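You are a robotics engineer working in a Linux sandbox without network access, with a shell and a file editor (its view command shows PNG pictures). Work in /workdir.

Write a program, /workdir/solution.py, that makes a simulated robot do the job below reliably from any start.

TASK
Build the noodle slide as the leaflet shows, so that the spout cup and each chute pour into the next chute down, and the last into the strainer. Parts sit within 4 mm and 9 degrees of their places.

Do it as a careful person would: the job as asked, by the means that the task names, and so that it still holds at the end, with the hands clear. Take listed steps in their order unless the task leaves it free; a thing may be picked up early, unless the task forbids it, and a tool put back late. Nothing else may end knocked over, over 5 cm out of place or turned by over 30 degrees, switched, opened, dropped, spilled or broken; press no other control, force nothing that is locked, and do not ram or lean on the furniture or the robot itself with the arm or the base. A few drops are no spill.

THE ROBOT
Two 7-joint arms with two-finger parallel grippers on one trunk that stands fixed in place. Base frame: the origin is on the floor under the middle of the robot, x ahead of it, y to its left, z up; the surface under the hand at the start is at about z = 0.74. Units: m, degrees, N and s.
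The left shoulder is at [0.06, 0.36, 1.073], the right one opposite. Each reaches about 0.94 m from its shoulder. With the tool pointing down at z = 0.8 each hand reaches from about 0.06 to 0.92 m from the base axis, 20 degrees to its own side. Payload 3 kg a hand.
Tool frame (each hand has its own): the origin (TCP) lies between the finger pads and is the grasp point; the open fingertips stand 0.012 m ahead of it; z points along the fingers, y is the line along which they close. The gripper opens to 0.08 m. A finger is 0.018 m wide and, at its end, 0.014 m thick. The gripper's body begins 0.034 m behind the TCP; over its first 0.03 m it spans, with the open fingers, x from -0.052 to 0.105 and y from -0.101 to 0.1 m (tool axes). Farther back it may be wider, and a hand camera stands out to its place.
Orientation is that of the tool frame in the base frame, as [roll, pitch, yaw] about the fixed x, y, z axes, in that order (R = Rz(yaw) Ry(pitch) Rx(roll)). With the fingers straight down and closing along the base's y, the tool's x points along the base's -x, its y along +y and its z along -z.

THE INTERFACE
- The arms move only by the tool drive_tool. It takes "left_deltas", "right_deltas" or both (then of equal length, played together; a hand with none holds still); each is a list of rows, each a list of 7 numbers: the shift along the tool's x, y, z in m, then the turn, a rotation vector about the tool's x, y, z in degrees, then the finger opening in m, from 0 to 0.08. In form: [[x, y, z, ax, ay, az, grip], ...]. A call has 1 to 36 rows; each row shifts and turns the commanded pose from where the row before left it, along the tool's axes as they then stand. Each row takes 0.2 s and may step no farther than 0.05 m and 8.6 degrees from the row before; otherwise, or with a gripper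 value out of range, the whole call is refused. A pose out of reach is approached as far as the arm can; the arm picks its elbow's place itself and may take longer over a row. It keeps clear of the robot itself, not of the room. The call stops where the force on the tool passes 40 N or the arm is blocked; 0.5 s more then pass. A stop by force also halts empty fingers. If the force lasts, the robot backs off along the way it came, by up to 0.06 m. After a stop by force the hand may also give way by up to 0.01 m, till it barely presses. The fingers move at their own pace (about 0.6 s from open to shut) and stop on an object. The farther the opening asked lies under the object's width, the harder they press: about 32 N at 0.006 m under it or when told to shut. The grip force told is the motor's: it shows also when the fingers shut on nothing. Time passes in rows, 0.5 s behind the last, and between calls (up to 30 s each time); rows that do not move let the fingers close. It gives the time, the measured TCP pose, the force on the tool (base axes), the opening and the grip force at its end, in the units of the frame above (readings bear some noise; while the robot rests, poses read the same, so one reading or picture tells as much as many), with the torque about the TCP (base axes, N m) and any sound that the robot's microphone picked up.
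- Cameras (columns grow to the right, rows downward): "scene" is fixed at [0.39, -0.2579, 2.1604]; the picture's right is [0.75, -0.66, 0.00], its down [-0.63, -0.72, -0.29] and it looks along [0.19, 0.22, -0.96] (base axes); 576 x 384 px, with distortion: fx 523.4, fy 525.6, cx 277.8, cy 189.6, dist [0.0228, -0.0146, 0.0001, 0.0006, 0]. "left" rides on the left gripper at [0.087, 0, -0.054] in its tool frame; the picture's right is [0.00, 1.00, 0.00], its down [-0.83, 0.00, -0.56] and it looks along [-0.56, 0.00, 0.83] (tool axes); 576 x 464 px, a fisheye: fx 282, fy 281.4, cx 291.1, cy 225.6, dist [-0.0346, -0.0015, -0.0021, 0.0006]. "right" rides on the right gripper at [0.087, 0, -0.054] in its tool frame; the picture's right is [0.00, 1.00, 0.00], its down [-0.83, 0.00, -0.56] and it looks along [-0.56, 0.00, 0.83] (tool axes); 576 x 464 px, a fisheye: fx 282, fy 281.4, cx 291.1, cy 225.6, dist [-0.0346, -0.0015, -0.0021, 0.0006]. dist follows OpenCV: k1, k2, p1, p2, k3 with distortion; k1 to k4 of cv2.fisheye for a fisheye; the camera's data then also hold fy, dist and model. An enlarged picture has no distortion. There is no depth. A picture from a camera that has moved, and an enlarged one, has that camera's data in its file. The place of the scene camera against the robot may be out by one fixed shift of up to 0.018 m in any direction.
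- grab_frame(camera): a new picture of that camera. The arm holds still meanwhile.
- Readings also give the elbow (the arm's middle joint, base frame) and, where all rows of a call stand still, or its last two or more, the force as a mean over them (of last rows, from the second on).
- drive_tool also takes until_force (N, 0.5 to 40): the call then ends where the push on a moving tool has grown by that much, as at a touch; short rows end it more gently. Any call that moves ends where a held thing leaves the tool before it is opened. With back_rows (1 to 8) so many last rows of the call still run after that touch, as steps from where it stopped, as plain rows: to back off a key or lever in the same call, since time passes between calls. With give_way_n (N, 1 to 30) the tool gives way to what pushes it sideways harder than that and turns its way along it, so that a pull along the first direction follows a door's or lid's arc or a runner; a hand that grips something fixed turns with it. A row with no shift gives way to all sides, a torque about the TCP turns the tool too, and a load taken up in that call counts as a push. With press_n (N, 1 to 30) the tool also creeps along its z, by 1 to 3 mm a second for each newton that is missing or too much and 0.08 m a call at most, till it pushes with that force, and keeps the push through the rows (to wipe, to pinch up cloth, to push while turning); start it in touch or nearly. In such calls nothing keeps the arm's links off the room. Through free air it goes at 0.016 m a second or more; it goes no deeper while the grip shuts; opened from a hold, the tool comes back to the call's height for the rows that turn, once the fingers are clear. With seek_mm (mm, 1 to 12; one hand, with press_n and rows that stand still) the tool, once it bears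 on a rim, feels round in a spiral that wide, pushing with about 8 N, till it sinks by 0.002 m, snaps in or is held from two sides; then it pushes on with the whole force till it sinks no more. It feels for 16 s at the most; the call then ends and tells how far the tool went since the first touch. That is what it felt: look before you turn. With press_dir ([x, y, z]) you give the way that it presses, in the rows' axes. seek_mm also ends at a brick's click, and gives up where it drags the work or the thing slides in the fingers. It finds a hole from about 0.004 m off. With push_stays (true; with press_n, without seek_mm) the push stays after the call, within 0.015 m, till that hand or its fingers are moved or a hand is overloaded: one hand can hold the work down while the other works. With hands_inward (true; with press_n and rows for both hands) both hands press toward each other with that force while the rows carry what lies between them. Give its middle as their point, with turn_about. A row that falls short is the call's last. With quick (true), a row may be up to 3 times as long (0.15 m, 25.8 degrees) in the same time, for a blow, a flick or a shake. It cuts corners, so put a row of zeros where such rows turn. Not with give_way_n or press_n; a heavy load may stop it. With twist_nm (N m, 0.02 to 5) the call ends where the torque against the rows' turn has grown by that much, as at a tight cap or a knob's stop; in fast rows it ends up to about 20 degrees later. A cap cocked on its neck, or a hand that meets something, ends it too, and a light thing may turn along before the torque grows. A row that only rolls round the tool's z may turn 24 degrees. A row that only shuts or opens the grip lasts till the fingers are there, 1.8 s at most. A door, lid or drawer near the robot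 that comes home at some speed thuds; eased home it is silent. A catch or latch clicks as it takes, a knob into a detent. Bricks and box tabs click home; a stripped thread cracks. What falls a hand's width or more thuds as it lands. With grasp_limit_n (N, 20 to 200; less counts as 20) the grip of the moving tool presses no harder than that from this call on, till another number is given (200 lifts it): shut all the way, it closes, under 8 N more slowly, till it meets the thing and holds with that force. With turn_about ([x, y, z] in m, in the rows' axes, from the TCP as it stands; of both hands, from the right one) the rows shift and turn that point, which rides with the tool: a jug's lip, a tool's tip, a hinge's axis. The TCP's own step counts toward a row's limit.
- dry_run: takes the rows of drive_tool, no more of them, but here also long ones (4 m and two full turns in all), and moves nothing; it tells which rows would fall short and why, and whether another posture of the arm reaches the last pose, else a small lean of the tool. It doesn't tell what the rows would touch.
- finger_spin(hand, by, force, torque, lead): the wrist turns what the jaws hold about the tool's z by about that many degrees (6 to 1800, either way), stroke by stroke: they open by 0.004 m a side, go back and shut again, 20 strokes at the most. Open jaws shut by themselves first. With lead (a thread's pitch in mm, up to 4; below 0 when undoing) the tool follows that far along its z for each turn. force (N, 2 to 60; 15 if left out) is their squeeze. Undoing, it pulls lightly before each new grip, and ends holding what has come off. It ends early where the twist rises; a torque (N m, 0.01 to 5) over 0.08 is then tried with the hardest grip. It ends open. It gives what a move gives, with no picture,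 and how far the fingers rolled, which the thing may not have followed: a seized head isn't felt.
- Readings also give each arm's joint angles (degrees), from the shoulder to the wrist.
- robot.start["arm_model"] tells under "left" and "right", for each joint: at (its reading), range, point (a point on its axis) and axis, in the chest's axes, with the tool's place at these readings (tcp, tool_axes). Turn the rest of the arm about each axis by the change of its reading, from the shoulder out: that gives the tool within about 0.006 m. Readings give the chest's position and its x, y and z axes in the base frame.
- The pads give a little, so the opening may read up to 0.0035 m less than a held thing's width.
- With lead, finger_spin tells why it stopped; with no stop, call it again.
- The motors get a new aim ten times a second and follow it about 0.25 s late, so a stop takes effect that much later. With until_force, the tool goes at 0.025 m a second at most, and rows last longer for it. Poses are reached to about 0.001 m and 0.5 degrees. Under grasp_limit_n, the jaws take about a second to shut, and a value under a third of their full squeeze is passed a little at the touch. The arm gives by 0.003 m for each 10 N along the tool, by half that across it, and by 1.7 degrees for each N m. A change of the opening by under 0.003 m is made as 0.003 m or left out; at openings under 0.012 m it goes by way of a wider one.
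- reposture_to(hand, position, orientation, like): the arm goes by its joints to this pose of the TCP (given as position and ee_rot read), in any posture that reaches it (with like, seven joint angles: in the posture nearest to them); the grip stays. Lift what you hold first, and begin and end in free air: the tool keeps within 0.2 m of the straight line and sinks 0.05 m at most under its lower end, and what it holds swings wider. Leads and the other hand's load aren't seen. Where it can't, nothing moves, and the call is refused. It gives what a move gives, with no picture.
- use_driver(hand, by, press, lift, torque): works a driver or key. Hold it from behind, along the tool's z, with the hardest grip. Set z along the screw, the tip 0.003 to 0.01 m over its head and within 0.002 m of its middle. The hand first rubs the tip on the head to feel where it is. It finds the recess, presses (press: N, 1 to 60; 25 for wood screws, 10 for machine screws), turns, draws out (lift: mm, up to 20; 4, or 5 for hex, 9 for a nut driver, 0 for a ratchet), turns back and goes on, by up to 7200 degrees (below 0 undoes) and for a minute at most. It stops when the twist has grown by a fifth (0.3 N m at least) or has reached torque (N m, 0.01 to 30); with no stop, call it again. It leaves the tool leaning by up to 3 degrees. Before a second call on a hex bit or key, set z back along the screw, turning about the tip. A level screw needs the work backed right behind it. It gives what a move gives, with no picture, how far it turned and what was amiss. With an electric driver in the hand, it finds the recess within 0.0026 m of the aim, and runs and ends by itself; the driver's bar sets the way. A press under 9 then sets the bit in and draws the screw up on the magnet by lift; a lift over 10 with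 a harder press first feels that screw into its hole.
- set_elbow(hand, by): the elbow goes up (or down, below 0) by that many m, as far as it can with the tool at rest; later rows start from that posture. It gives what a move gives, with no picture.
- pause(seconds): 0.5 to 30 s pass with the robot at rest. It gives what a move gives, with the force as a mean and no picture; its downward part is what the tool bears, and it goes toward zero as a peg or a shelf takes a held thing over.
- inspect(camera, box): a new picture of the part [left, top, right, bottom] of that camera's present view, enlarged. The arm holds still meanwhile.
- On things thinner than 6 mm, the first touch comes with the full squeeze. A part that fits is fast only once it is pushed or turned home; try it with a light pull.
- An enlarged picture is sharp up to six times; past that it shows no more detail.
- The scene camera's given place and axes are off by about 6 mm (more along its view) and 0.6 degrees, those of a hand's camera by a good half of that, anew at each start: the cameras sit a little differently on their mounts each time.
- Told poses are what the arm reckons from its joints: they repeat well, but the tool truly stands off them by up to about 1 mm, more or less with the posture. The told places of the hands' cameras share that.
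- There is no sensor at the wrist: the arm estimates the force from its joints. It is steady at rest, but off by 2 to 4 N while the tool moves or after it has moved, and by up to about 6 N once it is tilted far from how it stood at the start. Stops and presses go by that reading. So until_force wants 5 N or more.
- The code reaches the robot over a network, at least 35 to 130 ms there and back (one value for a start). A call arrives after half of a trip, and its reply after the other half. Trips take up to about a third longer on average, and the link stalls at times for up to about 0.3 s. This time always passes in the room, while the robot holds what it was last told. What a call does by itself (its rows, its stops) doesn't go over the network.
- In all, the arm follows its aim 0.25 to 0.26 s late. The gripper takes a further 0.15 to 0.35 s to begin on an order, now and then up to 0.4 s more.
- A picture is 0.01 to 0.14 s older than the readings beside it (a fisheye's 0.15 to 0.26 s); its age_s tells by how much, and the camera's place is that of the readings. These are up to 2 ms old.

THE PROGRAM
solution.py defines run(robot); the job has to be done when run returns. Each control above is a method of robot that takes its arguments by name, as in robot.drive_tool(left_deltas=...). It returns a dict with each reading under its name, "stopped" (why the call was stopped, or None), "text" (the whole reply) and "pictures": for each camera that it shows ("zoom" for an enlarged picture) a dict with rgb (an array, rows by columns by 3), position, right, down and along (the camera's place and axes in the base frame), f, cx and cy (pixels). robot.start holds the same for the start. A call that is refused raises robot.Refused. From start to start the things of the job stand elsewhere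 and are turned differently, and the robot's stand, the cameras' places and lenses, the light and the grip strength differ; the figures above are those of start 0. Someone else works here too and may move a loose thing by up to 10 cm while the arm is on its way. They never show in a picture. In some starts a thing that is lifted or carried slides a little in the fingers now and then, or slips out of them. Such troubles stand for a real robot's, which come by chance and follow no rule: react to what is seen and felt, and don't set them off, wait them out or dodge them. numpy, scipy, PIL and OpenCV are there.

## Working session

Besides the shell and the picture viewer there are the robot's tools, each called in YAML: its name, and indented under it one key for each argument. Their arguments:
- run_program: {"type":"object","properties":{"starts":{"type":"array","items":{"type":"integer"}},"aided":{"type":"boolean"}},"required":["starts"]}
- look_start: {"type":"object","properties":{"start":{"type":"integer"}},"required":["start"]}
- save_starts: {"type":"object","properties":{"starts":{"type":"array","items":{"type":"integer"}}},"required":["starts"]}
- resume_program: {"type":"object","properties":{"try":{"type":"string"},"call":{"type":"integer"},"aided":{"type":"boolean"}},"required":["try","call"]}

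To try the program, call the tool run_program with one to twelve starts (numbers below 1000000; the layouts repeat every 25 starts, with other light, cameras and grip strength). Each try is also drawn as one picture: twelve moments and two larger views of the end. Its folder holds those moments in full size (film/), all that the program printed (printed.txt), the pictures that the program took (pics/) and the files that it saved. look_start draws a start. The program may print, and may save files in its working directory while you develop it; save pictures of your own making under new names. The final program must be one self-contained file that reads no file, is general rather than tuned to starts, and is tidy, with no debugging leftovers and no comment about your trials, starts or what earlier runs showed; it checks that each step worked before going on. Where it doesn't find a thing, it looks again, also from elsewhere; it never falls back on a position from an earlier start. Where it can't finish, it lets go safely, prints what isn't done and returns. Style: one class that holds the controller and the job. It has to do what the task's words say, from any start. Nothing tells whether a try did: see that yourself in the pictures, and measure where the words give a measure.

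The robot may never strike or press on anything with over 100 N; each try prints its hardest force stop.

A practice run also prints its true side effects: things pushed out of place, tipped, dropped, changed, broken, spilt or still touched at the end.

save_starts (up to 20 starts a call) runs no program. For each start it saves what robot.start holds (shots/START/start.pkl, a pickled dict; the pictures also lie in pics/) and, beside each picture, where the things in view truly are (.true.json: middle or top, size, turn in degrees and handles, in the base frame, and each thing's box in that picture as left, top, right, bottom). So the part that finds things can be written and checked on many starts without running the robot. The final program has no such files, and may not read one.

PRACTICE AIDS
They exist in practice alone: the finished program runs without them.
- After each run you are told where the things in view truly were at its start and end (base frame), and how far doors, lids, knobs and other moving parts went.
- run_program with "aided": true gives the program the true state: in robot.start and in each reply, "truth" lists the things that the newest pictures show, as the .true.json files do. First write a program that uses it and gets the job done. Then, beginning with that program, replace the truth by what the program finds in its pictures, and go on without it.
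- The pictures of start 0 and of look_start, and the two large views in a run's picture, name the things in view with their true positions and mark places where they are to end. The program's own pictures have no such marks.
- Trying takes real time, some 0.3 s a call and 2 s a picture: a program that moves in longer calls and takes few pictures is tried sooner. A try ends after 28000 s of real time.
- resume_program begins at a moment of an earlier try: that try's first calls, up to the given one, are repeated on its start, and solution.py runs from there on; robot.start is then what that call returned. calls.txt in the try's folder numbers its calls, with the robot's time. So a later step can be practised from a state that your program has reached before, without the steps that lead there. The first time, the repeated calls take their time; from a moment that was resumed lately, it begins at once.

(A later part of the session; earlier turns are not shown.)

```bash
cd /workdir && cat src/00_head.py src/10_geometry.py src/20_kit.py
```

```text
"""Builds the noodle slide with two arms, in the order of its leaflet.

Every thing is a model made of a few solids. The hand cameras find each model by its colours
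and measure it by its edges; the same solids keep the hands clear of whatever stands about.
Lengths are in m and angles in degrees, except in the models, which are given in mm.
"""
from functools import lru_cache, partial
from itertools import islice
from types import SimpleNamespace as Record

import cv2
import numpy as np
from scipy.optimize import least_squares
from scipy.spatial.transform import Rotation

MM = 0.001
UP = np.array([0.0, 0.0, 1.0])
HANDS = ("right", "left")
OTHER, SIDE = {"right": "left", "left": "right"}, {"right": -1, "left": 1}
TABLE_HEIGHT = 0.74
TRAY_FLOOR = 4 * MM
WIDE_OPEN = 0.08
HOVER = 50 * MM
AZIMUTH_STEP = 15


# ---------------------------------------------------------------- poses

def pose(place=(0, 0, 0), turn=(0, 0, 0)):
    """4 x 4 poses from places and rotation vectors in degrees; either may be a stack."""
    place, turn = np.broadcast_arrays(np.array(place, float), np.array(turn, float))
    out = np.tile(np.eye(4), place.shape[:-1] + (1, 1))
    matrices = Rotation.from_rotvec(np.radians(turn).reshape(-1, 3)).as_matrix()
    out[..., :3, :3] = matrices.reshape(place.shape + (3,))
    out[..., :3, 3] = place
    return out


def upright(place=(0, 0, 0), yaw=0.0):
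    return pose(place, np.multiply.outer(yaw, UP))


def pointing(place=(0, 0, 0), yaw=0.0, tilt=0.0):
    """A tool pose: fingers down, then leaned away from the camera's side, then turned."""
    return upright(place, yaw) @ pose(turn=np.multiply.outer(180.0 - np.array(tilt), [0, 1, 0]))


def raised(at, height):
    return pose(np.multiply.outer(height, UP)) @ at


def nudged(at, steps):
    """The pose after steps of a shift and a turn each, in its own axes."""
    return at @ pose(steps[..., :3], steps[..., 3:])


def inverse(at):
    return np.linalg.inv(at)


def apply(at, points):
    return np.asarray(points, float) @ at[..., :3, :3].swapaxes(-1, -2) + at[..., None, :3, 3]


def place_of(at):
    return at[..., :3, 3]


def yaw_of(at):
    return np.degrees(np.arctan2(at[..., 1, 0], at[..., 0, 0]))


def heading_of(tool):
    return np.degrees(np.arctan2(-tool[0, 1], tool[1, 1]))


def lean_of(at):
    return np.degrees(np.arccos(np.clip(at[..., 2, 2], -1, 1)))


def has_fallen(at):
    return lean_of(at) > 8


def turn_of(at):
    return np.degrees(Rotation.from_matrix(at[..., :3, :3]).as_rotvec())


def step_between(first, second):
    """The step that nudges the first pose to the second."""
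    way = inverse(first) @ second
    return np.concatenate([place_of(way), turn_of(way)], -1)


def is_near(first, second):
    step = step_between(first, second)
    return length(step[:3]) < 7 * MM and length(step[3:]) < 7


def wrap(angle, period=360.0):
    return (angle + period / 2) % period - period / 2


def length(vectors):
    return np.sqrt(np.sum(np.square(vectors), axis=-1))


def unit(vectors):
    return vectors / (length(vectors)[..., None] + 1e-12)


def dot(first, second):
    return np.sum(first * second, axis=-1)


def spread_evenly(weights, count):
    """Indices of so many items, each drawn by its weight."""
    total = np.cumsum(weights)
    return np.searchsorted(total, (np.arange(count) + 0.5) / count * total[-1])


# ---------------------------------------------------------------- solids

def solid(outline, colour=None, place=(0, 0, 0), turn=(0, 0, 0), form="round", core=(0, 0), drawn=True):
    """A body swept round its z axis from an outline of (radius, height) pairs, all in mm.

    The colour is one name, or one for each side of the outline. The form is "round",
    "half" (only y <= 0 is there) or "square". A core stretches the body by that much to
    both sides along x and y. The edges of a drawn body are sharp enough to measure by.
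    """
    outline, core = np.array(outline, float) * MM, np.array(core, float) * MM
    reach = core + outline[:, 0].max()
    return Record(
        outline=outline, form=form, core=core, drawn=drawn, pose=pose(np.array(place) * MM, turn),
        colours=colour if isinstance(colour, tuple) else (colour,) * len(outline),
        low=np.array([-reach[0], -reach[1], outline[:, 1].min()]),
        high=np.array([reach[0], 0.0 if form == "half" else reach[1], outline[:, 1].max()]))


def block(low, high, colour=None, turn=(0, 0, 0)):
    """A box between two corners in mm, turned about its middle."""
    middle, half = np.add(high, low) / 2, np.subtract(high, low) / 2
    side = half[:2].min()
    outline = [(0, -half[2]), (side, -half[2]), (side, half[2]), (0, half[2])]
    return solid(outline, colour, middle, turn, "square", half[:2] - side)


def sides(outline):
    return zip(outline, np.roll(outline, -1, 0))


def ring(body, radius, height, spacing):
    """Evenly spaced points and their tangents on one ring of a solid."""
    if body.form == "half":
        angle = np.linspace(-np.pi, 0, 33)
        line = radius * np.stack([np.cos(angle), np.sin(angle)], 1)
    elif body.form == "square" or radius <= 0:
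        line = np.array([(1, 1), (-1, 1), (-1, -1), (1, -1), (1, 1)]) * (body.core + radius)
    else:
        angle = (np.arange(65) + 0.5) * np.pi / 32
        circle = np.stack([np.cos(angle), np.sin(angle)], 1)
        line = radius * circle + np.sign(circle) * body.core
    return along_line(np.column_stack([line, np.full(len(line), height)]), spacing)


def along_line(line, spacing):
    pieces = np.diff(line, axis=0)
    ends = np.cumsum(length(pieces))
    count = int(ends[-1] / spacing + 0.5)
    way = (np.arange(count) + 0.5) * ends[-1] / max(count, 1)
    piece = np.searchsorted(ends, way)
    tangents = unit(pieces)[piece]
    return line[piece + 1] - tangents * (ends[piece] - way)[:, None], tangents


def surface(solids, spacing):
    """Points on the solids, with their normals and colours."""
    points, normals, colours = [], [], []
    for body in solids:
        outline = body.outline.copy()
        outline[outline[:, 0] == 0, 0] = -body.core.min()
        for (first, second), colour in zip(sides(outline), body.colours):
            rows = int(np.ceil(length(second - first) / spacing))
            out, up = unit(second - first)[::-1] * [1, -1]
            for share in (np.arange(rows) + 0.5) / rows:
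                on, tangents = ring(body, *(first + share * (second - first)), spacing)
                points.append(apply(body.pose, on))
                normals.append((out * np.cross(tangents, UP) + up * UP) @ body.pose[:3, :3].T)
                colours += [colour or ""] * len(on)
    return np.concatenate(points), np.concatenate(normals), np.array(colours)


def upright_lines(body, first, second, eye):
    """The lines between two rings that show as edges: corners, cut lips and silhouettes."""
    angles, stretch = [], 1.0
    if body.form == "square" and first[0] and second[0]:
        angles, stretch = list(np.radians([45, 135, 225, 315])), 2 ** 0.5
    elif body.form == "half" and (first[0] or second[0]):
        angles = [0.0, np.pi]
    if body.form != "square" and first[0] and second[0] and second[1] > first[1] and not body.core.any():
        radius = first[0] + (second[0] - first[0]) * (eye[2] - first[1]) / (second[1] - first[1])
        if abs(radius) < length(eye[:2]):
            grazing = np.arctan2(eye[1], eye[0]) + np.array([-1, 1]) * np.arccos(radius / length(eye[:2]))
            angles += [angle for angle in grazing if body.form == "round" or np.sin(angle) < 0]
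    ways = [stretch * np.array([np.cos(angle), np.sin(angle)]) for angle in angles]
    return [np.array([[*(way * radius + np.sign(way) * body.core), height] for radius, height in (first, second)])
            for way in ways]


def edges(solids, eye, spacing):
    """Points and tangents on the drawn solids' edges, as seen from the eye."""
    points, tangents = [], []
    for body in solids:
        seen_from = apply(inverse(body.pose), eye)[0]
        for first, second in sides(body.outline) if body.drawn else ():
            pieces = [ring(body, *first, spacing)] if first[0] else []
            pieces += [along_line(line, spacing) for line in upright_lines(body, first, second, seen_from)]
            points += [apply(body.pose, on) for on, _ in pieces]
            tangents += [along @ body.pose[:3, :3].T for _, along in pieces]
    return np.concatenate(points), np.concatenate(tangents)


def solid_distance(body, points):
    """Signed distance to a solid from points in its own frame."""
    flat = np.maximum(np.abs(points[:, :2]) - body.core, 0)
    radius = flat.max(1) if body.form == "square" else length(flat)
    nearest, inside = np.full(len(points), np.inf), np.zeros(len(points), bool)
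    closed = np.where((body.outline == 0) & [True, False], -1.0, body.outline)
    for (r0, z0), (r1, z1) in sides(closed):
        dr, dz, wr, wz = r1 - r0, z1 - z0, radius - r0, points[:, 2] - z0
        share = np.clip((wr * dr + wz * dz) / (dr * dr + dz * dz), 0, 1)
        nearest = np.minimum(nearest, (wr - share * dr) ** 2 + (wz - share * dz) ** 2)
        if dz:
            inside ^= ((wz < 0) != (wz < dz)) & (wr < wz * dr / dz)
    distance = np.sqrt(nearest) * np.where(inside, -1, 1)
    return np.maximum(distance, points[:, 1]) if body.form == "half" else distance


def placed(solids, at):
    """The solids, each with the pose that takes base points into its own frame."""
    return [(body, inverse(at @ body.pose)) for body in solids]


def touches(balls, bodies):
    """Whether any of the balls (x, y, z, radius) cuts one of the placed solids."""
    low, high = (balls[:, :3] - balls[:, 3:]).min(0), (balls[:, :3] + balls[:, 3:]).max(0)
    for body, into in bodies:
        middle = (np.add(body.low, body.high) / 2 - place_of(into)) @ into[:3, :3]
        half = (body.high - body.low) / 2 @ np.abs(into[:3, :3])
        if (middle + half < low).any() or (middle - half > high).any():
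            continue
        near = balls[(np.abs(balls[:, :3] - middle) < half + balls[:, 3:]).all(1)]
        if len(near) and (solid_distance(body, apply(into, near[:, :3])) < near[:, 3]).any():
            return True
    return False


def hidden(points, eye, bodies):
    """Which points the placed solids hide from the eye."""
    out = np.zeros(len(points), bool)
    rays, distance = unit(eye - points), length(eye - points)
    for body, into in bodies:
        start, ray = apply(into, points), rays @ into[:3, :3].T + 1e-9
        to_low, to_high = (body.low - start) / ray, (body.high - start) / ray
        enter = np.maximum(np.minimum(to_low, to_high).max(1), 1.0 * MM)
        leave = np.minimum(np.maximum(to_low, to_high).min(1), distance)
        cut = np.flatnonzero((leave > enter) & ~out)
        if len(cut):
            chord = (leave - enter)[cut]
            steps = np.linspace(0, 1, int(np.clip(chord.max() / (1.5 * MM), 3, 40)))
            along = enter[cut, None] + chord[:, None] * steps
            samples = start[cut, None] + along[..., None] * ray[cut, None]
            depth = solid_distance(body, samples.reshape(-1, 3)).reshape(along.shape)
            out[cut] = depth.min(1) < -0.3 * MM
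    return out


# ---------------------------------------------------------------- the kit

WIGGLE = (0, 4, -4, 0)


def cylinder(radius, low, high, colour=None, **more):
    return solid([(0, low), (radius, low), (radius, high), (0, high)], colour, **more)


def peg(place, colour):
    return solid([(0, 0), (6.1, 0), (6.1, 12), (4.4, 15), (0, 15)], colour, place, form="square")


def gutter(outline, height, slope):
    """A half pipe of bamboo that falls along +x."""
    colours = tuple("green" if side == 1 else "cream" for side in range(len(outline)))
    lying = pose(turn=(0, slope, 0)) @ pose(turn=(0, 0, 90)) @ pose(turn=(90, 0, 0))
    return solid(outline, colours, (0, 0, height), turn_of(lying), "half")


def tray(size, colour):
    outline = [(0, 0), (12, 0), (12, 14), (9, 14), (9, 4), (0, 4)]
    return [solid(outline, colour, core=np.array(size) / 2 - 12)]


def hold(tips, width, period=0, cost=0.0, along=0, short=0):
    """How fingers take a part, in mm and degrees.

    Their tips are at this height and so far along its x, or stop short of there. They close along its y, or along
    a line that is whole periods on from there (0: any line).
    """
    return Record(tips=np.array([along, 0, tips]) * MM, width=width * MM, period=period, cost=cost, short=short * MM)


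def kind(solids, period, twists=(0,), depth=0.0, marked=False, holds=(), falls=(), fallen_holds=()):
    """A kind of thing.

    It looks the same again after a turn by its period (0: any turn); of a marked kind only the last solid shows
    the turn. It sinks into its seat by its depth, at one of its twists. It topples by one of its falls.
    """
    return Record(solids=solids, period=period, twists=twists, depth=depth, marked=marked, holds=holds, falls=falls,
                  fallen_holds=fallen_holds or holds)


def pillar(height):
    solids = [cylinder(13.05, 0.4, height, "green"), peg((0, 0, height), "cream")]
    return kind(solids, period=90, twists=WIGGLE, depth=15 * MM, marked=True, falls=[(0, 90, 0)],
                holds=[hold(height + 2, 12, 90), hold(height - 19, 26, cost=2)],
                fallen_holds=[hold(share * height - 14, 26, cost=short / 2, short=short)
                              for share in (0.6, 0.9) for short in (6, 13)])


PEGS = {"pump": (-110.15, 3.95), "shortest pillar": (38.0, -75.0), "short pillar": (89.9, 8.05),
        "tall pillar": (4.9, 65.95), "tallest pillar": (-105.1, 65.85)}
PILLARS = {"shortest pillar": 35, "short pillar": 84, "tall pillar": 133, "tallest pillar": 170}
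STRAINER_RING = (-58.05, -64.1)
DISH_RINGS = ((-38.05, 11.9), (26.0, -4.05))
BASIN_HALF, BASIN_WALL = np.array([150.0, 110.0]), 3

BASIN = [
    solid([(0, 0), (15, 0), (15, 32), (12, 32), (12, 6), (0, 6)], "navy", core=BASIN_HALF - 15, drawn=False),
    solid([(24.5, 6.5), (28.4, 6.5), (28.7, 12.4), (25.6, 12.4)], "white", (*STRAINER_RING, 0)),
    *(solid([(0, 6.2), (15.8, 6.2), (15.2, 12.4), (0, 12.4)], "white", (*spot, 0)) for spot in PEGS.values()),
    *(peg((*spot, 12.4), "white") for spot in PEGS.values()),
    *(solid([(17.2, 24.3), (20.7, 24.3), (21, 30.5), (17.9, 30.5)], "white", (*spot, 0)) for spot in DISH_RINGS),
    *(cylinder(20.7, 6, 24.3, "navy", place=(*spot, 0), drawn=False) for spot in DISH_RINGS)]
CHUTE = [
    gutter([(0, -75), (22.9, -75), (22.9, 75.3), (19.9, 75.3), (19.9, -71.8), (0, -71.8)], 43, 8),
    cylinder(15.2, 0, 19, "green", drawn=False)]
SPOUT_CUP = [
    solid([(0, 0.3), (16.8, 0.3), (16.8, 17.6), (26.8, 17.6), (27, 62.4), (23.8, 62.4), (24, 24.3), (0, 24.3)], "green"),
    gutter([(6.6, 27), (8, 27), (8, 52.8), (6.6, 52.8)], 41.1, 7)]
STRAINER = [solid([(0, 0.5), (22.7, 0.5), (23.7, 9.7), (31.1, 40.4), (28.3, 40.4), (21, 4.3), (0, 4.3)], "yellow")]
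DISH = [solid([(0, 0), (15.2, 0), (16.2, 8.1), (22.1, 26), (19.3, 26), (13.5, 4), (0, 4)], "red")]
PUMP = [solid([(0, 0.4), (22, 0.4), (22.3, 46.3), (22.4, 51.4), (0, 51.4)], "white"), cylinder(6.9, 51.4, 54.9, "red")]
LID = [solid([(0, 0), (23, 0), (23, 7.1), (27.9, 7.1), (27.9, 11), (0, 11)], "cream"),
       solid([(0, 11), (6.6, 11), (7.7, 24.1), (0, 24.1)], "green")]
OPEN_PADS = [block((-9.2, 40.3, -5.5), (9.2, 49.1, 9.2), "dark"), block((-9.2, -49.1, -5.5), (9.2, -40.3, 9.2), "dark")]

KINDS = {
    "open pads": kind(OPEN_PADS, period=180),
    "basin": kind(BASIN, period=360),
    "blue tray": kind(tray((300, 220), "blue"), period=180),
    "cream tray": kind(tray((230, 300), "cream"), period=180),
    "leaflet": kind([block((-2, -210, -8), (2, 210, 274), "paper", (0, 20, 0))], period=360),
    **{name: pillar(height) for name, height in PILLARS.items()},
    "chute": kind(CHUTE, period=360, twists=WIGGLE, depth=15 * MM, falls=[(0, -26, 0), (20, -25, 0), (-20, -25, 0)],
                  holds=[hold(30 - 0.14 * along, 46, 180, abs(along) / 15, along) for along in range(-45, 46, 15)]),
    "spout cup": kind(SPOUT_CUP, period=360, twists=WIGGLE, depth=15 * MM, marked=True,
                      falls=[(0, -90, 0), (0, -60, 0)], holds=[hold(44, 54), hold(40, 54, cost=4, short=8)]),
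    "strainer": kind(STRAINER, period=0, depth=6 * MM, falls=[(0, 78, 0)], holds=[hold(28, 62)]),
    "dish": kind(DISH, period=0, depth=6 * MM, falls=[(0, 75, 0)], holds=[hold(14, 43)]),
    "pump": kind(PUMP, period=0, twists=range(0, 91, 5), depth=15 * MM, falls=[(0, 90, 0)],
                 holds=[hold(28, 44.5), hold(28, 44.5, cost=4, short=8)]),
    "lid": kind(LID, period=0, depth=7 * MM, holds=[hold(12.7, 15)]),
}


def seat(spot, height, yaw=0.0):
    return upright(np.array([*spot, height]) * MM, yaw)


def on_pillar(name, yaw, above=0.0):
    return seat(PEGS[name], 12 + PILLARS[name] + above, yaw)


# The leaflet's steps: which kind of part goes where, in the basin's frame.
STEPS = [
    ("pump", seat(PEGS["pump"], 12)),
    ("strainer", seat(STRAINER_RING, 6)),
    ("dish", seat(DISH_RINGS[0], 24)),
    ("dish", seat(DISH_RINGS[1], 24)),
    ("shortest pillar", seat(PEGS["shortest pillar"], 12)),
    ("chute", on_pillar("shortest pillar", 180)),
    ("short pillar", seat(PEGS["short pillar"], 12)),
    ("chute", on_pillar("short pillar", -90)),
    ("tall pillar", seat(PEGS["tall pillar"], 12)),
    ("chute", on_pillar("tall pillar", 0)),
    ("tallest pillar", seat(PEGS["tallest pillar"], 12)),
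    ("spout cup", on_pillar("tallest pillar", 0)),
    ("lid", on_pillar("tallest pillar", 0, above=55.2)),
]
# The table stands in a corner: a wall runs along its left side, beyond the cream tray.
WALL = [block((-300, 0, 0), (1400, 100, 2000))]
WALL_BEYOND_TRAY, NEAREST_WALL = 0.31, 0.53
TRAY_FROM_EDGE = 0.015
TABLE = placed([block((450, -1000, -60), (1400, 1000, 0))], upright(TABLE_HEIGHT * UP))
```

```bash
cd /workdir && cat src/30_arm.py
```

```text
# ---------------------------------------------------------------- the arms

UPPER_ARM, FOREARM, ELBOW_OFFSET, WRIST_OFFSET, HAND_LENGTH = 0.316, 0.384, 0.0825, 0.088, 0.207
FINGER_BALL = 2 * MM
CAMERA = pose((0.0866, 0, -0.054), (0, -34.2, 0))
PARKED_ARM = [block((-700, -125, -25), (125, 125, 500))]


def balls_over(solids, spacing):
    """Balls (x, y, z, radius) that cover the solids' surface."""
    points = surface(solids, spacing)[0]
    return np.column_stack([points, np.full(len(points), spacing / 2)])


def balls_along(start, end, radius, count):
    return np.column_stack([np.linspace(start, end, count), np.full(count, radius)])


def moved(balls, poses):
    """The balls at each of the poses, in one list."""
    points = apply(poses, balls[:, :3]).reshape(-1, 3)
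    return np.column_stack([points, np.resize(balls[:, 3], len(points))])


FINGER = balls_over([block((-9, 0, -8), (9, 14.5, 12)), block((-9, 2, -16), (9, 20, -8)),
                     block((-10, 4, -34), (10, 26, -16))], 2 * FINGER_BALL)
PALM = np.vstack([
    balls_over([block((-18, -101, -60), (18, 101, -35)), block((-29, -101, -110), (29, 101, -60))], 9 * MM),
    balls_over([block((-52, -18, -81), (-29, 18, -45)), block((81, -12, -78), (105, 12, -54), turn=(0, -34, 0))],
               6 * MM),
    balls_along((0.03, 0, -0.094), (0.083, 0, -0.075), 0.012, 7),
    balls_along((0, 0, -0.135), (0, 0, -0.27), 0.05, 6),
    balls_along((0, 0.04, -0.13), (0, 0.07, -0.13), 0.028, 3)])


def hand_balls(opening):
    finger = FINGER + [0, opening / 2, 0, 0]
    return np.vstack([PALM, finger, finger * [1, -1, 1, 1]])


def angle_about(axis, first, second):
    return np.degrees(np.arctan2(dot(np.cross(first, second), axis), dot(first, second)))


def posture(shoulder, tools):
    """The arm with its elbow up at these tool poses: joint angles, wrist and elbow."""
    upper, lower = np.hypot(UPPER_ARM, ELBOW_OFFSET), np.hypot(FOREARM, ELBOW_OFFSET)
    along = tools[..., :3, 2]
    flange = place_of(tools) - HAND_LENGTH * along - shoulder
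    forearm = unit(unit(flange) - 0.6 * UP)
    for _ in range(8):
        offset = unit(forearm - dot(forearm, along)[..., None] * along)
        wrist = flange - WRIST_OFFSET * offset
        span, outward = length(wrist), unit(wrist * [1, 1, 0])
        rise = np.arcsin(wrist[..., 2] / span)
        lift = rise + np.arccos(np.clip((upper ** 2 + span ** 2 - lower ** 2) / (2 * upper * span), -1, 1))
        drop = rise - np.arccos(np.clip((lower ** 2 + span ** 2 - upper ** 2) / (2 * lower * span), -1, 1))
        upper_slope = lift + np.arctan2(ELBOW_OFFSET, UPPER_ARM)
        lower_slope = drop - np.arctan2(ELBOW_OFFSET, FOREARM)
        forearm = np.cos(lower_slope)[..., None] * outward + np.sin(lower_slope)[..., None] * UP
    side = -np.sign(shoulder[1])
    joints = np.stack([
        side * np.degrees(np.arctan2(outward[..., 1], outward[..., 0])),
        90 - np.degrees(upper_slope),
        np.zeros_like(span),
        np.degrees(upper_slope - lower_slope),
        side * angle_about(forearm, np.cross(UP, outward), unit(np.cross(forearm, along))),
        np.degrees(np.arccos(np.clip(dot(forearm, along), -1, 1))),
        wrap(side * angle_about(along, -offset, tools[..., :3, 0]) + 45) - 45], -1)
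    elbow = upper * (np.cos(lift)[..., None] * outward + np.sin(lift)[..., None] * UP)
    return Record(joints=joints, wrist=shoulder + wrist, elbow=shoulder + elbow, hinge=unit(np.cross(forearm, along)))


def strain(joints):
    """How awkward the joint angles are: 0 at ease, infinite where they aren't safely in reach."""
    easy = np.array([(-80, 80), (-70, 75), (-1, 1), (65, 155), (-60, 60), (30, 140), (-150, 70)])
    limit = np.array([(-150, 150), (-90, 92), (-2, 2), (38, 168), (-130, 130), (18, 168), (-200, 110)])
    share = ((joints[..., None] - easy) / (limit - easy)).max(-1).clip(0)
    return np.where(share.max(-1) > 1, np.inf, share ** 2 @ [1, 1, 1, 6, 2, 3, 1.5])


def arm_balls(arm):
    """Balls over the forearm, which is wide along the wrist's hinge."""
    middles = arm.wrist + np.linspace(0, 1, 8)[:, None, None] * (arm.elbow - arm.wrist)
    points = np.vstack([middles, middles[:3] + 0.065 * arm.hinge, middles[:3] - 0.065 * arm.hinge]).reshape(-1, 3)
    return np.column_stack([points, np.full(len(points), 0.07)])


def is_free(shoulder, tools, balls, margin, bodies):
    """Whether the arm reaches the tool poses, with the balls that ride on the tool clear of the bodies by the margin."""
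    arm = posture(shoulder, tools)
    return (np.isfinite(strain(arm.joints)).all()
            and not touches(np.vstack([moved(balls + [0, 0, 0, margin], tools), arm_balls(arm)]), bodies))


def glide(shoulder, start, end, stride=0.047):
    """Tool poses on the way from start to end; the hand turns about the upright the way that its wrist allows."""
    joints = posture(shoulder, np.array([start, end])).joints
    wrist_turn = -np.sign(shoulder[1]) * np.diff(joints[:, 0] - joints[:, 6])[0]
    spin = wrist_turn + wrap(heading_of(end) - heading_of(start) - wrist_turn)
    swing, shift = turn_of(upright(yaw=-spin) @ end @ inverse(start)), place_of(end) - place_of(start)
    count = int(max(length(shift), np.radians(abs(spin) + length(swing)) * 0.33) / stride) + 1
    shares = np.arange(1, count + 1) / count
    poses = upright(yaw=spin * shares) @ pose(turn=np.outer(shares, swing)) @ start
    poses[:, :3, 3] = place_of(start) + np.outer(shares, shift)
    return poses


def drawn_in(shoulder, at, radius, height, plumb):
    """The tool pose at no less than this height, no farther out than the radius and, if asked, pointing down."""
    out = (place_of(at) - shoulder) * [1, 1, 0]
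    at = pointing(place_of(at), heading_of(at)) if plumb else at
    return pose(-unit(out) * max(length(out) - radius, 0) + UP * max(height - at[2, 3], 0)) @ at


def route(shoulder, start, goal, balls, bodies):
    """Corners of a free way to the goal: up, across and down, as low as may be. None if there is none."""
    leaving = 1 * MM if is_free(shoulder, start[None], balls, 2 * MM, bodies) else -1.5 * MM
    for height in np.arange(min(start[2, 3], goal[2, 3]), 1.3, 0.025):
        for radius, plumb in ((1.0, False), (0.76, False), (0.64, False), (0.74, True)):
            corners = [start, *(drawn_in(shoulder, at, radius, height, plumb) for at in (start, goal)), goal]
            if all(is_free(shoulder, glide(shoulder, *corners[leg:leg + 2], 0.015), balls, margin, bodies)
                   for leg, margin in ((1, 12 * MM), (0, leaving), (2, 1 * MM))):
                return [at for before, at in zip(corners, corners[1:-1]) if not np.allclose(at, before)] + [goal]
    return None


def above(tool, height=HOVER):
    """The pose from which open fingers come down to this one without moving along the line on which they close."""
    return pose(height * unit(UP - tool[2, 1] * tool[:3, 1])) @ tool


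def laden(name, grip):
    """Balls over a hand that holds a part, in the tool's frame."""
    return np.vstack([hand_balls(grip.width), moved(outline_balls(name), inverse(grip.tool))])


@lru_cache(maxsize=None)
def outline_balls(name):
    return balls_over(KINDS[name].solids, 5 * MM)


@lru_cache(maxsize=None)
def grips_of(name, fallen=False):
    """All ways to grip a kind: the tool's pose in its frame, its width there, the opening to come by, and a cost."""
    grips, own = [], placed(KINDS[name].solids, pose())
    for way in KINDS[name].fallen_holds if fallen else KINDS[name].holds:
        azimuths = np.arange(0, 360, way.period or (5 if fallen else AZIMUTH_STEP))
        for tilt in range(-90, 91, 15) if fallen else range(-50, 51, 10):
            rise = 12 * MM * np.cos(np.radians(tilt)) + 9 * MM * np.sin(np.radians(abs(tilt)))
            cost = way.cost + (tilt / (25 if tilt > 0 else 45)) ** 2
            for tool in pointing(way.tips + rise * UP, azimuths, tilt) @ pose(-way.short * UP):
                if not touches(moved(PALM, tool), own):
                    grips += [Record(tool=tool, width=way.width, opening=way.width + 2 * gap, cost=cost + extra)
                              for gap, extra in ((9 * MM, 0), (4 * MM, 2))]
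    return grips


def grips_at(name, at):
    """The grips that come from above and close nearly level, for a kind at this pose."""
    grips = grips_of(name, has_fallen(at))
    _, slopes, sinks = (at @ [grip.tool for grip in grips])[:, 2, :3].T
    level = abs(slopes) <= abs(slopes).min() + 0.1
    return [grip for grip, fit in zip(grips, level & (sinks < 0)) if fit]


def fitting_turns(name, at):
    """The poses in which a kind fits the same place."""
    return at @ upright(yaw=np.arange(0, 360, KINDS[name].period or AZIMUTH_STEP))
```

```bash
cd /workdir && cat src/40_vision.py
```

```text
# ---------------------------------------------------------------- pictures

COLOURS = ("dark", "red", "green", "yellow", "navy", "blue", "paper", "cream", "white")  # the rarer ones first
SLANTS = 6
# How far a thing may be from where it is expected, in mm and degrees, each from firm to loose.
STANDING_PLAYS = ((1, 1, 0.7, 0.1, 0.1, 1), (3, 3, 0.7, 0.1, 0.1, 3))
FALLEN_PLAYS = ((2, 2, 2, 3, 3, 2), (4, 4, 4, 8, 8, 4))
BASIN_PLAYS = ((1.5, 1.5, 1, 0.1, 0.1, 0.5), (8, 8, 1, 0.1, 0.1, 3))
HELD_PLAYS = ((1.2, 0.7, 1.2, 0.3, 1.5, 0.7), (2.5, 1, 2.5, 5, 5, 1), (8, 0.7, 8, 1, 14, 1.5))
SEATED_PLAYS = ((1.5, 1.5, 1, 1, 1, 2), (3, 3, 3, 6, 6, 4), (8, 8, 7, 12, 12, 10))


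def ramp(value, low, high):
    return np.clip((value - low) / (high - low), 0, 1)


def camera_of(picture):
    at = pose(picture["position"])
    at[:3, :3] = Rotation.from_matrix(np.stack([picture[way] for way in ("right", "down", "along")], 1)).as_matrix()
    return at


def lens_of(picture):
    return Record(fx=float(picture["f"]), fy=float(picture["fy"]), cx=float(picture["cx"]), cy=float(picture["cy"]),
                  k=[float(each) for each in picture["dist"]])


def white_of(rgb):
    """The logarithm of white's red, green and blue, by the gripper's grey body at the picture's foot."""
    return np.log(np.median(rgb[425:455, 200:380].reshape(-1, 3), 0) + 8.0) + [0.32, 0.37, 0.42]


def colour_maps(rgb, white):
    """How well each pixel matches each colour."""
    logs = np.log(cv2.GaussianBlur(rgb.astype(np.float32), (0, 0), 0.7) + 8) - white.astype(np.float32)
    warm, cool, light = logs[..., 0] - logs[..., 1], logs[..., 2] - logs[..., 1], logs.mean(-1)
    plain = ramp(abs(warm - 0.02), 0.14, 0.07)
    grey = plain * ramp(abs(cool - 0.01), 0.15, 0.07)
    maps = {
        "dark": ramp(light, -0.7, -1.4),
        "red": ramp(warm + cool, 0.15, 0.45),
        "green": ramp(warm, -0.02, -0.12) * ramp(cool, -0.15, -0.35),
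        "yellow": ramp(warm, 0.03, 0.1) * ramp(warm + cool, -0.12, -0.28),
        "navy": ramp(cool - warm, 0.12, 0.28) * ramp(light, -0.35, -0.6),
        "blue": ramp(cool - warm, 0.07, 0.17) * ramp(light, -0.8, -0.5),
        "paper": grey * ramp(light, -0.4, -0.15),
        "cream": plain * ramp(cool, -0.03, -0.1) * ramp(cool, -0.65, -0.45) * ramp(light, -1.3, -0.7),
        "white": grey * ramp(light, -0.9, -0.3)}
    return np.uint8([maps[name] * 255 for name in COLOURS])


def gradients(rgb):
    """The picture's slopes to the right and downward, as shares of the brightness about."""
    smooth = cv2.GaussianBlur(rgb.astype(np.float32), (0, 0), 0.9)
    about = 8 * (cv2.GaussianBlur(smooth.mean(-1), (0, 0), 6)[..., None] * 0.5 + 90)
    return cv2.Sobel(smooth, -1, 1, 0) / about, cv2.Sobel(smooth, -1, 0, 1) / about


def edge_maps(right, down):
    """Thin edges, sorted by the slant of their normals."""
    angle = 0.5 * np.arctan2(2 * dot(right, down), dot(right, right) - dot(down, down))
    strength = np.sqrt(dot(right, right) + dot(down, down))
    rows, columns = np.indices(angle.shape, np.float32)
    beside = [cv2.remap(strength, columns + way * np.cos(angle), rows + way * np.sin(angle), cv2.INTER_LINEAR)
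              for way in (-1, 1)]
    thin = ramp(strength, 0.012, 0.045) * (strength >= np.maximum(*beside))
    misses = [abs(wrap(np.degrees(angle) - slant * 180 / SLANTS, 180)) for slant in range(SLANTS)]
    return np.uint8([thin * ramp(miss, 35, 20) * 255 for miss in misses])


def blurred(view, blur):
    """The colour maps, then the edge maps, as rows of pixels, spread by about so many pixels."""
    spread = 2.0 ** int(np.clip(np.round(np.log2(max(blur, 1))), 0, 3))
    if spread not in view.spread:
        maps = [cv2.GaussianBlur(each, (0, 0), 0.6 * spread) for each in view.colours]
        maps += [cv2.convertScaleAbs(cv2.GaussianBlur(each * np.float32(2.5 * spread), (0, 0), spread))
                 for each in view.edges]
        view.spread[spread] = np.reshape(maps, (len(maps), -1))
    return view.spread[spread]


def project(view, points, poses):
    """Columns and rows in a fisheye picture of a thing's points, for each of its poses."""
    into = (inverse(view.camera) @ poses)[..., :3, :].astype(np.float32)
    local = into.reshape(-1, 4) @ np.vstack([points.T, np.ones(len(points))]).astype(np.float32)
    x, y, z = np.moveaxis(local.reshape(*into.shape[:-1], len(points)), -2, 0)
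    aside = np.sqrt(x * x + y * y + 1e-12)
    angle = np.arctan2(aside, z)
    square, lens = angle * angle, view.lens
    scale = angle * (1 + square * (lens.k[0] + square * (lens.k[1] + square * (lens.k[2] + square * lens.k[3])))) / aside
    return x * scale * lens.fx + lens.cx, y * scale * lens.fy + lens.cy


def pixels(view, columns, rows):
    """Flat indices of these pixels; the picture's border stands for all beyond it."""
    height, width = view.free.shape
    return (np.clip(rows + 0.5, 0, height - 1).astype(np.int32) * width
            + np.clip(columns + 0.5, 0, width - 1).astype(np.int32))


def in_sight(view, points, at):
    return view.free.ravel()[pixels(view, *project(view, points, at))]


def lens_circle(lens, shape):
    free = np.zeros(shape, np.uint8)
    cv2.circle(free, (int(lens.cx), int(lens.cy)), int(lens.fx), 1, -1)
    free[:3], free[-3:], free[:, :3], free[:, -3:] = 0, 0, 0, 0
    return free.astype(bool)


def unmasked(view):
    return Record(**{**vars(view), "free": lens_circle(view.lens, view.free.shape)})


def without(view, balls):
    """The view less the pixels that the balls cover."""
    free = view.free.astype(np.uint8)
    distance = length(balls[:, :3] - place_of(view.camera))
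    shown = distance > 4 * balls[:, 3]
    radii = view.lens.fx * balls[shown, 3] / distance[shown] * 1.3
    for column, row, radius in zip(*project(view, balls[shown, :3], pose()), radii):
        cv2.circle(free, (int(column), int(row)), int(radius) + 1, 0, -1)
    return Record(**{**vars(view), "free": free.astype(bool)})


# ---------------------------------------------------------------- matching models to pictures

@lru_cache(maxsize=None)
def model(name, mark=False):
    """A kind's solids with samples of their surface; with mark, only the solid that shows its turn."""
    solids = KINDS[name].solids[-1:] if mark else KINDS[name].solids
    rough = surface(solids, 4 * MM)[0]
    size = length(np.ptp(rough, axis=0))
    points, normals, colours = surface(solids, float(np.clip(size / 60, 1.0 * MM, 4 * MM)))
    return Record(solids=solids, own=placed(KINDS[name].solids, pose()), size=size, points=points, normals=normals,
                  colours=colours, palette=sorted(set(colours), key=COLOURS.index),
                  middle=(rough.min(0) + rough.max(0)) / 2)


def middle_of(name, at):
    return apply(at, model(name).middle)[0]


def sketch(shape, eye, per_colour, spacing):
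    """What an eye in a model's frame sees of it: coloured points, and points on edges with tangents."""
    facing = dot(shape.normals, unit(eye - shape.points)).clip(0)
    patches, areas = [], []
    for colour in shape.palette:
        weights = facing * (shape.colours == colour) + 1e-12
        points = shape.points[spread_evenly(weights, 2 * per_colour)]
        shown = ~hidden(points, eye, shape.own)
        patches.append(points[spread_evenly(shown + 1e-9, per_colour)])
        areas.append(weights.sum() * shown.mean())
    points, tangents = edges(shape.solids, eye, spacing)
    shown = (length(np.cross(tangents, unit(points - eye))) > 0.3) & ~hidden(points, eye, shape.own)
    say = np.diag(ramp(np.array(areas) / (sum(areas) + 1.0), 0.0, 0.03))
    return Record(patches=np.vstack(patches), says=np.repeat(say, per_colour, 0), points=points[shown],
                  tangents=tangents[shown],
                  channels=np.repeat([COLOURS.index(colour) for colour in shape.palette], per_colour))


@lru_cache(maxsize=None)
def stock_sketch(name, mark, azimuth, elevation):
    shape = model(name, mark)
    eye = shape.middle + apply(upright(yaw=azimuth) @ pose(turn=(0, -elevation, 0)), [0.3, 0, 0])[0]
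    drawn = sketch(shape, eye, 24, shape.size / 35)
    every = slice(None, None, len(drawn.points) // 110 + 1)
    drawn.points, drawn.tangents = drawn.points[every], drawn.tangents[every]
    return drawn


def edge_normals(view, drawn, poses):
    """Where a sketch's edge points show, and the angles of their normals there."""
    columns, rows = project(view, drawn.points, poses)
    next_columns, next_rows = project(view, drawn.points + 0.5 * MM * drawn.tangents, poses)
    return columns, rows, np.arctan2(next_columns - columns, rows - next_rows)


def evidence(view, drawn, poses, blur, with_edges=True):
    """For each pose, what the view shows of a sketch's colours and edges, and what it could show."""
    maps, free = blurred(view, blur), view.free.ravel()
    out = np.zeros((2, len(poses), drawn.says.shape[1] + 1))
    at = pixels(view, *project(view, drawn.patches, poses))
    out[:, :, :-1] = (maps[drawn.channels, at] * free[at]) @ drawn.says / 255, free[at] @ drawn.says
    if with_edges:
        columns, rows, angles = edge_normals(view, drawn, poses)
        at, slants = pixels(view, columns, rows), np.round(angles / np.pi * SLANTS).astype(int) % SLANTS
        out[:, :, -1] = (maps[len(COLOURS) + slants, at] * free[at]).sum(1) / 255, free[at].sum(1)
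    return out


def likeness(found):
    """From 0 to 1, the agreement in colours times that in edges; what is hardly seen counts little."""
    means = (found[0] + 1.2) / (found[1] + 6)
    return np.exp(np.log(means[:, :-1]).mean(1)) * means[:, -1]


def rough_likeness(name, poses, views, vagueness, mark=False, with_edges=True):
    """The likeness of a kind at many poses, by stock sketches and with edges spread by the vagueness."""
    shape = model(name, mark)
    found = np.zeros((2, len(poses), len(shape.palette) + 1))
    for view in views:
        way = np.einsum("ni,nij->nj", place_of(view.camera) - place_of(poses), poses[:, :3, :3]) - shape.middle
        azimuth = np.round(np.degrees(np.arctan2(way[:, 1], way[:, 0])) / 15) * 15
        elevation = np.round(np.degrees(np.arcsin(unit(way)[:, 2])) / 15) * 15
        sides_seen, which = np.unique(azimuth + 1j * elevation, return_inverse=True)
        blur = vagueness * view.lens.fx / np.median(length(way))
        for index, side in enumerate(sides_seen):
            chosen = np.flatnonzero(which == index)
            drawn = stock_sketch(name, mark, side.real, side.imag)
            found[:, chosen] += evidence(view, drawn, poses[chosen], blur, with_edges)
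    return likeness(found)


def settle(name, pivots, inner, views, play, tries):
    """The likest place near each pivot, by a random search that narrows. The kind stands at inner from its pivot."""
    chance = np.random.default_rng(0)
    lever = length(middle_of(name, inner)) + model(name).size / 4
    vagueness, shrink = max(*play[:3], np.radians(min(play[3:].max(), 10)) * lever / 2), 1.0
    while True:
        steps = chance.normal(size=(len(pivots), tries, 6)) * play * shrink
        steps[:, 0] = 0
        tried = nudged(pivots[:, None], steps)
        scores = rough_likeness(name, tried.reshape(-1, 4, 4) @ inner, views, 0.6 * vagueness * shrink)
        scores = scores.reshape(-1, tries)
        pivots = tried[np.arange(len(pivots)), scores.argmax(1)]
        shrink *= 0.7
        if vagueness * shrink < 0.6 * MM:
            return pivots, scores.max(1)


def exact_sketch(name, at, view, others, mark=False):
    """A kind's sketch for one view, less what the hand and the other things hide."""
    shape, eye = model(name, mark), place_of(view.camera)
    own_eye = apply(inverse(at), eye)[0]
    scale = view.lens.fx / length(own_eye - shape.middle)
    drawn = sketch(shape, own_eye, 60, min(2.2 / scale, shape.size / 25))
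    shown = [in_sight(view, points, at) & ~hidden(apply(at, points), eye, others)
             for points in (drawn.patches, drawn.points)]
    return Record(patches=drawn.patches, channels=drawn.channels, says=drawn.says * shown[0][:, None],
                  points=drawn.points[shown[1]], tangents=drawn.tangents[shown[1]], view=view, scale=scale,
                  share=shown[1].sum() / max(len(shown[1]), 1))


def edge_misses(drawn, at, reach):
    """For a sketch's edge points: where they are, the way across them, and how far that way an edge shows."""
    view, points = drawn.view, apply(at, drawn.points)
    across = unit(np.cross(drawn.tangents @ at[:3, :3].T, points - place_of(view.camera)))
    steps = np.linspace(-reach, reach, 17)
    lines = [np.float32(here[:, None] + (there - here)[:, None] * steps / reach)
             for here, there in zip(project(view, points, pose()), project(view, points + reach * across, pose()))]
    right, down = (cv2.remap(slope, *lines, cv2.INTER_LINEAR) for slope in view.gradients)
    angles = edge_normals(view, drawn, at)[2][:, None, None]
    strength = length(right * np.cos(angles) + down * np.sin(angles))
    askew = length(down * np.cos(angles) - right * np.sin(angles))
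    before, middle, after = strength[:, :-2], strength[:, 1:-1], strength[:, 2:]
    peaks = (middle > before) & (middle >= after) & (middle > 0.015) & (askew[:, 1:-1] < 0.5 * middle)
    best = np.argmax(peaks * np.sqrt(middle) * np.exp(-2 * (steps[1:-1] / reach) ** 2), 1)
    before, middle, after, found = (values[np.arange(len(best)), best] for values in (before, middle, after, peaks))
    miss = steps[best + 1] + 0.5 * (before - after) / (before - 2 * middle + after - 1e-9) * (steps[1] - steps[0])
    weight = np.minimum(middle / 0.06, 1) / (1 + (2.5 * miss / reach) ** 2) ** 2
    return points[found], across[found], miss[found], weight[found]


def sharpen(sketches, pivot, inner, expected, play):
    """The pivot that lays the sketches' edges on the views', held to the expected one by its play, and its doubt.

    Blur and shade make a thing look a little larger or smaller, so each view may swell it by a fraction of a mm.
    """
    stiffness = np.diag(play ** -2.0)
    for reach in (4.0, 3.0, 3.0, 2.2, 2.2, 2.2):
        normal, pull = stiffness.copy(), stiffness @ step_between(pivot, expected)
        for drawn in sketches:
            points, across, miss, weight = edge_misses(drawn, pivot @ inner, reach / drawn.scale)
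            if len(points) > 5:
                points, across = apply(inverse(pivot), points), across @ pivot[:3, :3]
                swell = dot(across, points - points.mean(0))
                rows = np.column_stack([across, np.radians(np.cross(points, across)), miss, unit(swell) * len(swell) ** 0.5])
                sums = rows.T * weight * (drawn.scale / 1.2) ** 2 @ rows
                sums -= np.outer(sums[7], sums[7]) / (sums[7, 7] + (0.4 * MM) ** -2)
                normal += sums[:6, :6]
                pull += sums[:6, 6]
        pivot = nudged(pivot, np.linalg.solve(normal, pull))
    return pivot, np.linalg.inv(normal)


def measure(name, expected, views, others, play, pivot=None):
    """A kind's pose near an expected one, its doubt, its likeness and how much of it the best view shows.

    The play, in mm and degrees, tells how far it may have shifted along and turned about the pivot's axes.
    """
    pivot = upright(middle_of(name, expected)) if pivot is None else pivot
    inner, play = inverse(pivot) @ expected, np.multiply(play, [MM, MM, MM, 1, 1, 1])
    rough = settle(name, pivot[None], inner, views, play * 0.7, 150)[0][0]
    sketches = [exact_sketch(name, rough @ inner, view, others) for view in views]
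    fine, doubt = sharpen([drawn for drawn in sketches if len(drawn.points)], rough, inner, pivot, play)
    found = sum(evidence(drawn.view, drawn, (fine @ inner)[None], 1) for drawn in sketches)
    return Record(pose=fine @ inner, doubt=doubt, likeness=likeness(found)[0],
                  share=max(drawn.share for drawn in sketches))


def best_fit(name, expected, views, others, plays, pivot=None):
    """Measures with more and more play; a looser fit counts only if it is clearly the better one."""
    fits = [measure(name, expected, views, others, play, pivot) for play in plays]
    return fits[np.argmax([fit.likeness / 1.2 ** index for index, fit in enumerate(fits)])]


def is_gone(name, at, view, others):
    """Whether a kind's rarest colour is plainly missing from where a near view should show it."""
    found = evidence(view, exact_sketch(name, at, view, others), at[None], 2, with_edges=False)
    shown, possible = found[:, 0, 0]
    return length(place_of(view.camera) - place_of(at)) < 0.3 and shown < 0.15 * possible - 4


def turned_by_mark(name, at, views):
    """The pose turned about its own axis to where the kind's mark shows best."""
    turned = at @ upright(yaw=np.arange(-0.5, 0.5, 1 / 120) * KINDS[name].period)
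    return turned[np.argmax(rough_likeness(name, turned, views, 1.2 * MM, mark=True))]


def examine(name, at, views, others):
    """Measures a loose thing in the nearest views that show it."""
    views = sorted(views, key=lambda view: length(place_of(view.camera) - place_of(at))
                   + (in_sight(view, model(name).points[::20], at).mean() < 0.3))[:3]
    plays = FALLEN_PLAYS if has_fallen(at) else np.multiply(STANDING_PLAYS, [1] * 5 + [KINDS[name].period > 0 or 0.01])
    fits = [best_fit(name, at, views, others, plays)]
    if KINDS[name].marked:
        fits.append(measure(name, turned_by_mark(name, fits[0].pose, views), views, others, plays[-1]))
    return max(fits, key=lambda fit: fit.likeness)


def near_colour(colour, middles, views):
    """Which points have the colour close by, in most of the views that show them."""
    channel = COLOURS.index(colour)
    votes, voters = np.zeros((2, len(middles)))
    for view in views:
        gaps = cv2.distanceTransform(np.uint8((view.colours[channel] < 150) | ~view.free), cv2.DIST_L2, 3).ravel()
        at = pixels(view, *project(view, middles, pose()))
        shown = view.free.ravel()[at]
        votes += shown & (gaps[at] / view.lens.fx * length(middles - place_of(view.camera)) < 0.03)
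        voters += shown
    return votes > 0.45 * voters


def at_rest(name, fall):
    """A kind's pose after a fall, with its middle over the origin and its lowest point on the floor."""
    at = pose(turn=fall)
    return pose(-np.append(middle_of(name, at)[:2], apply(at, model(name).points)[:, 2].min())) @ at


def search(name, rest, spots, step, views):
    """Of a kind at rest in any turn on a grid of spots, the few poses that settle into the best likeness."""
    size, period = model(name).size, 360 if has_fallen(rest) else KINDS[name].period
    colour = max(model(name).palette, key=list(model(name).colours).count) if has_fallen(rest) else model(name).palette[0]
    spots = spots[near_colour(colour, spots + middle_of(name, rest) * UP, views)]
    if not len(spots):
        return []
    count = int(np.radians(period) * size / 2.5 / step) + 1 if period > 90 else 1
    pivots = upright(spots[:, None], np.arange(count) * period / count).reshape(-1, 4, 4)
    match = rough_likeness(name, pivots @ rest, views, 0.6 * step, with_edges=False)
    pivots = pivots[np.argsort(-match)[:4000]]
    match = rough_likeness(name, pivots @ rest, views, 0.6 * step)
    extent = apply(pivots, np.array([[-1, 0, 0], [1, 0, 0]]) * size / 3 * (period > 90))
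    seeds = []
    while len(seeds) < 25 and match.max() > 0:
        seeds.append(pivots[np.argmax(match)])
        match[length(extent - extent[np.argmax(match)]).max(1) < 2.5 * step] = 0
    give = [4 * MM, 10, 5] if has_fallen(rest) else [1 * MM, 0, 0]
    play = np.array([step, step, *give, np.degrees(2.5 * step / size)]) * 0.7
    seeds, match = settle(name, np.array(seeds), rest, views, play, 60 if has_fallen(rest) else 30)
    return seeds[np.argsort(-match)[:3]] @ rest
```

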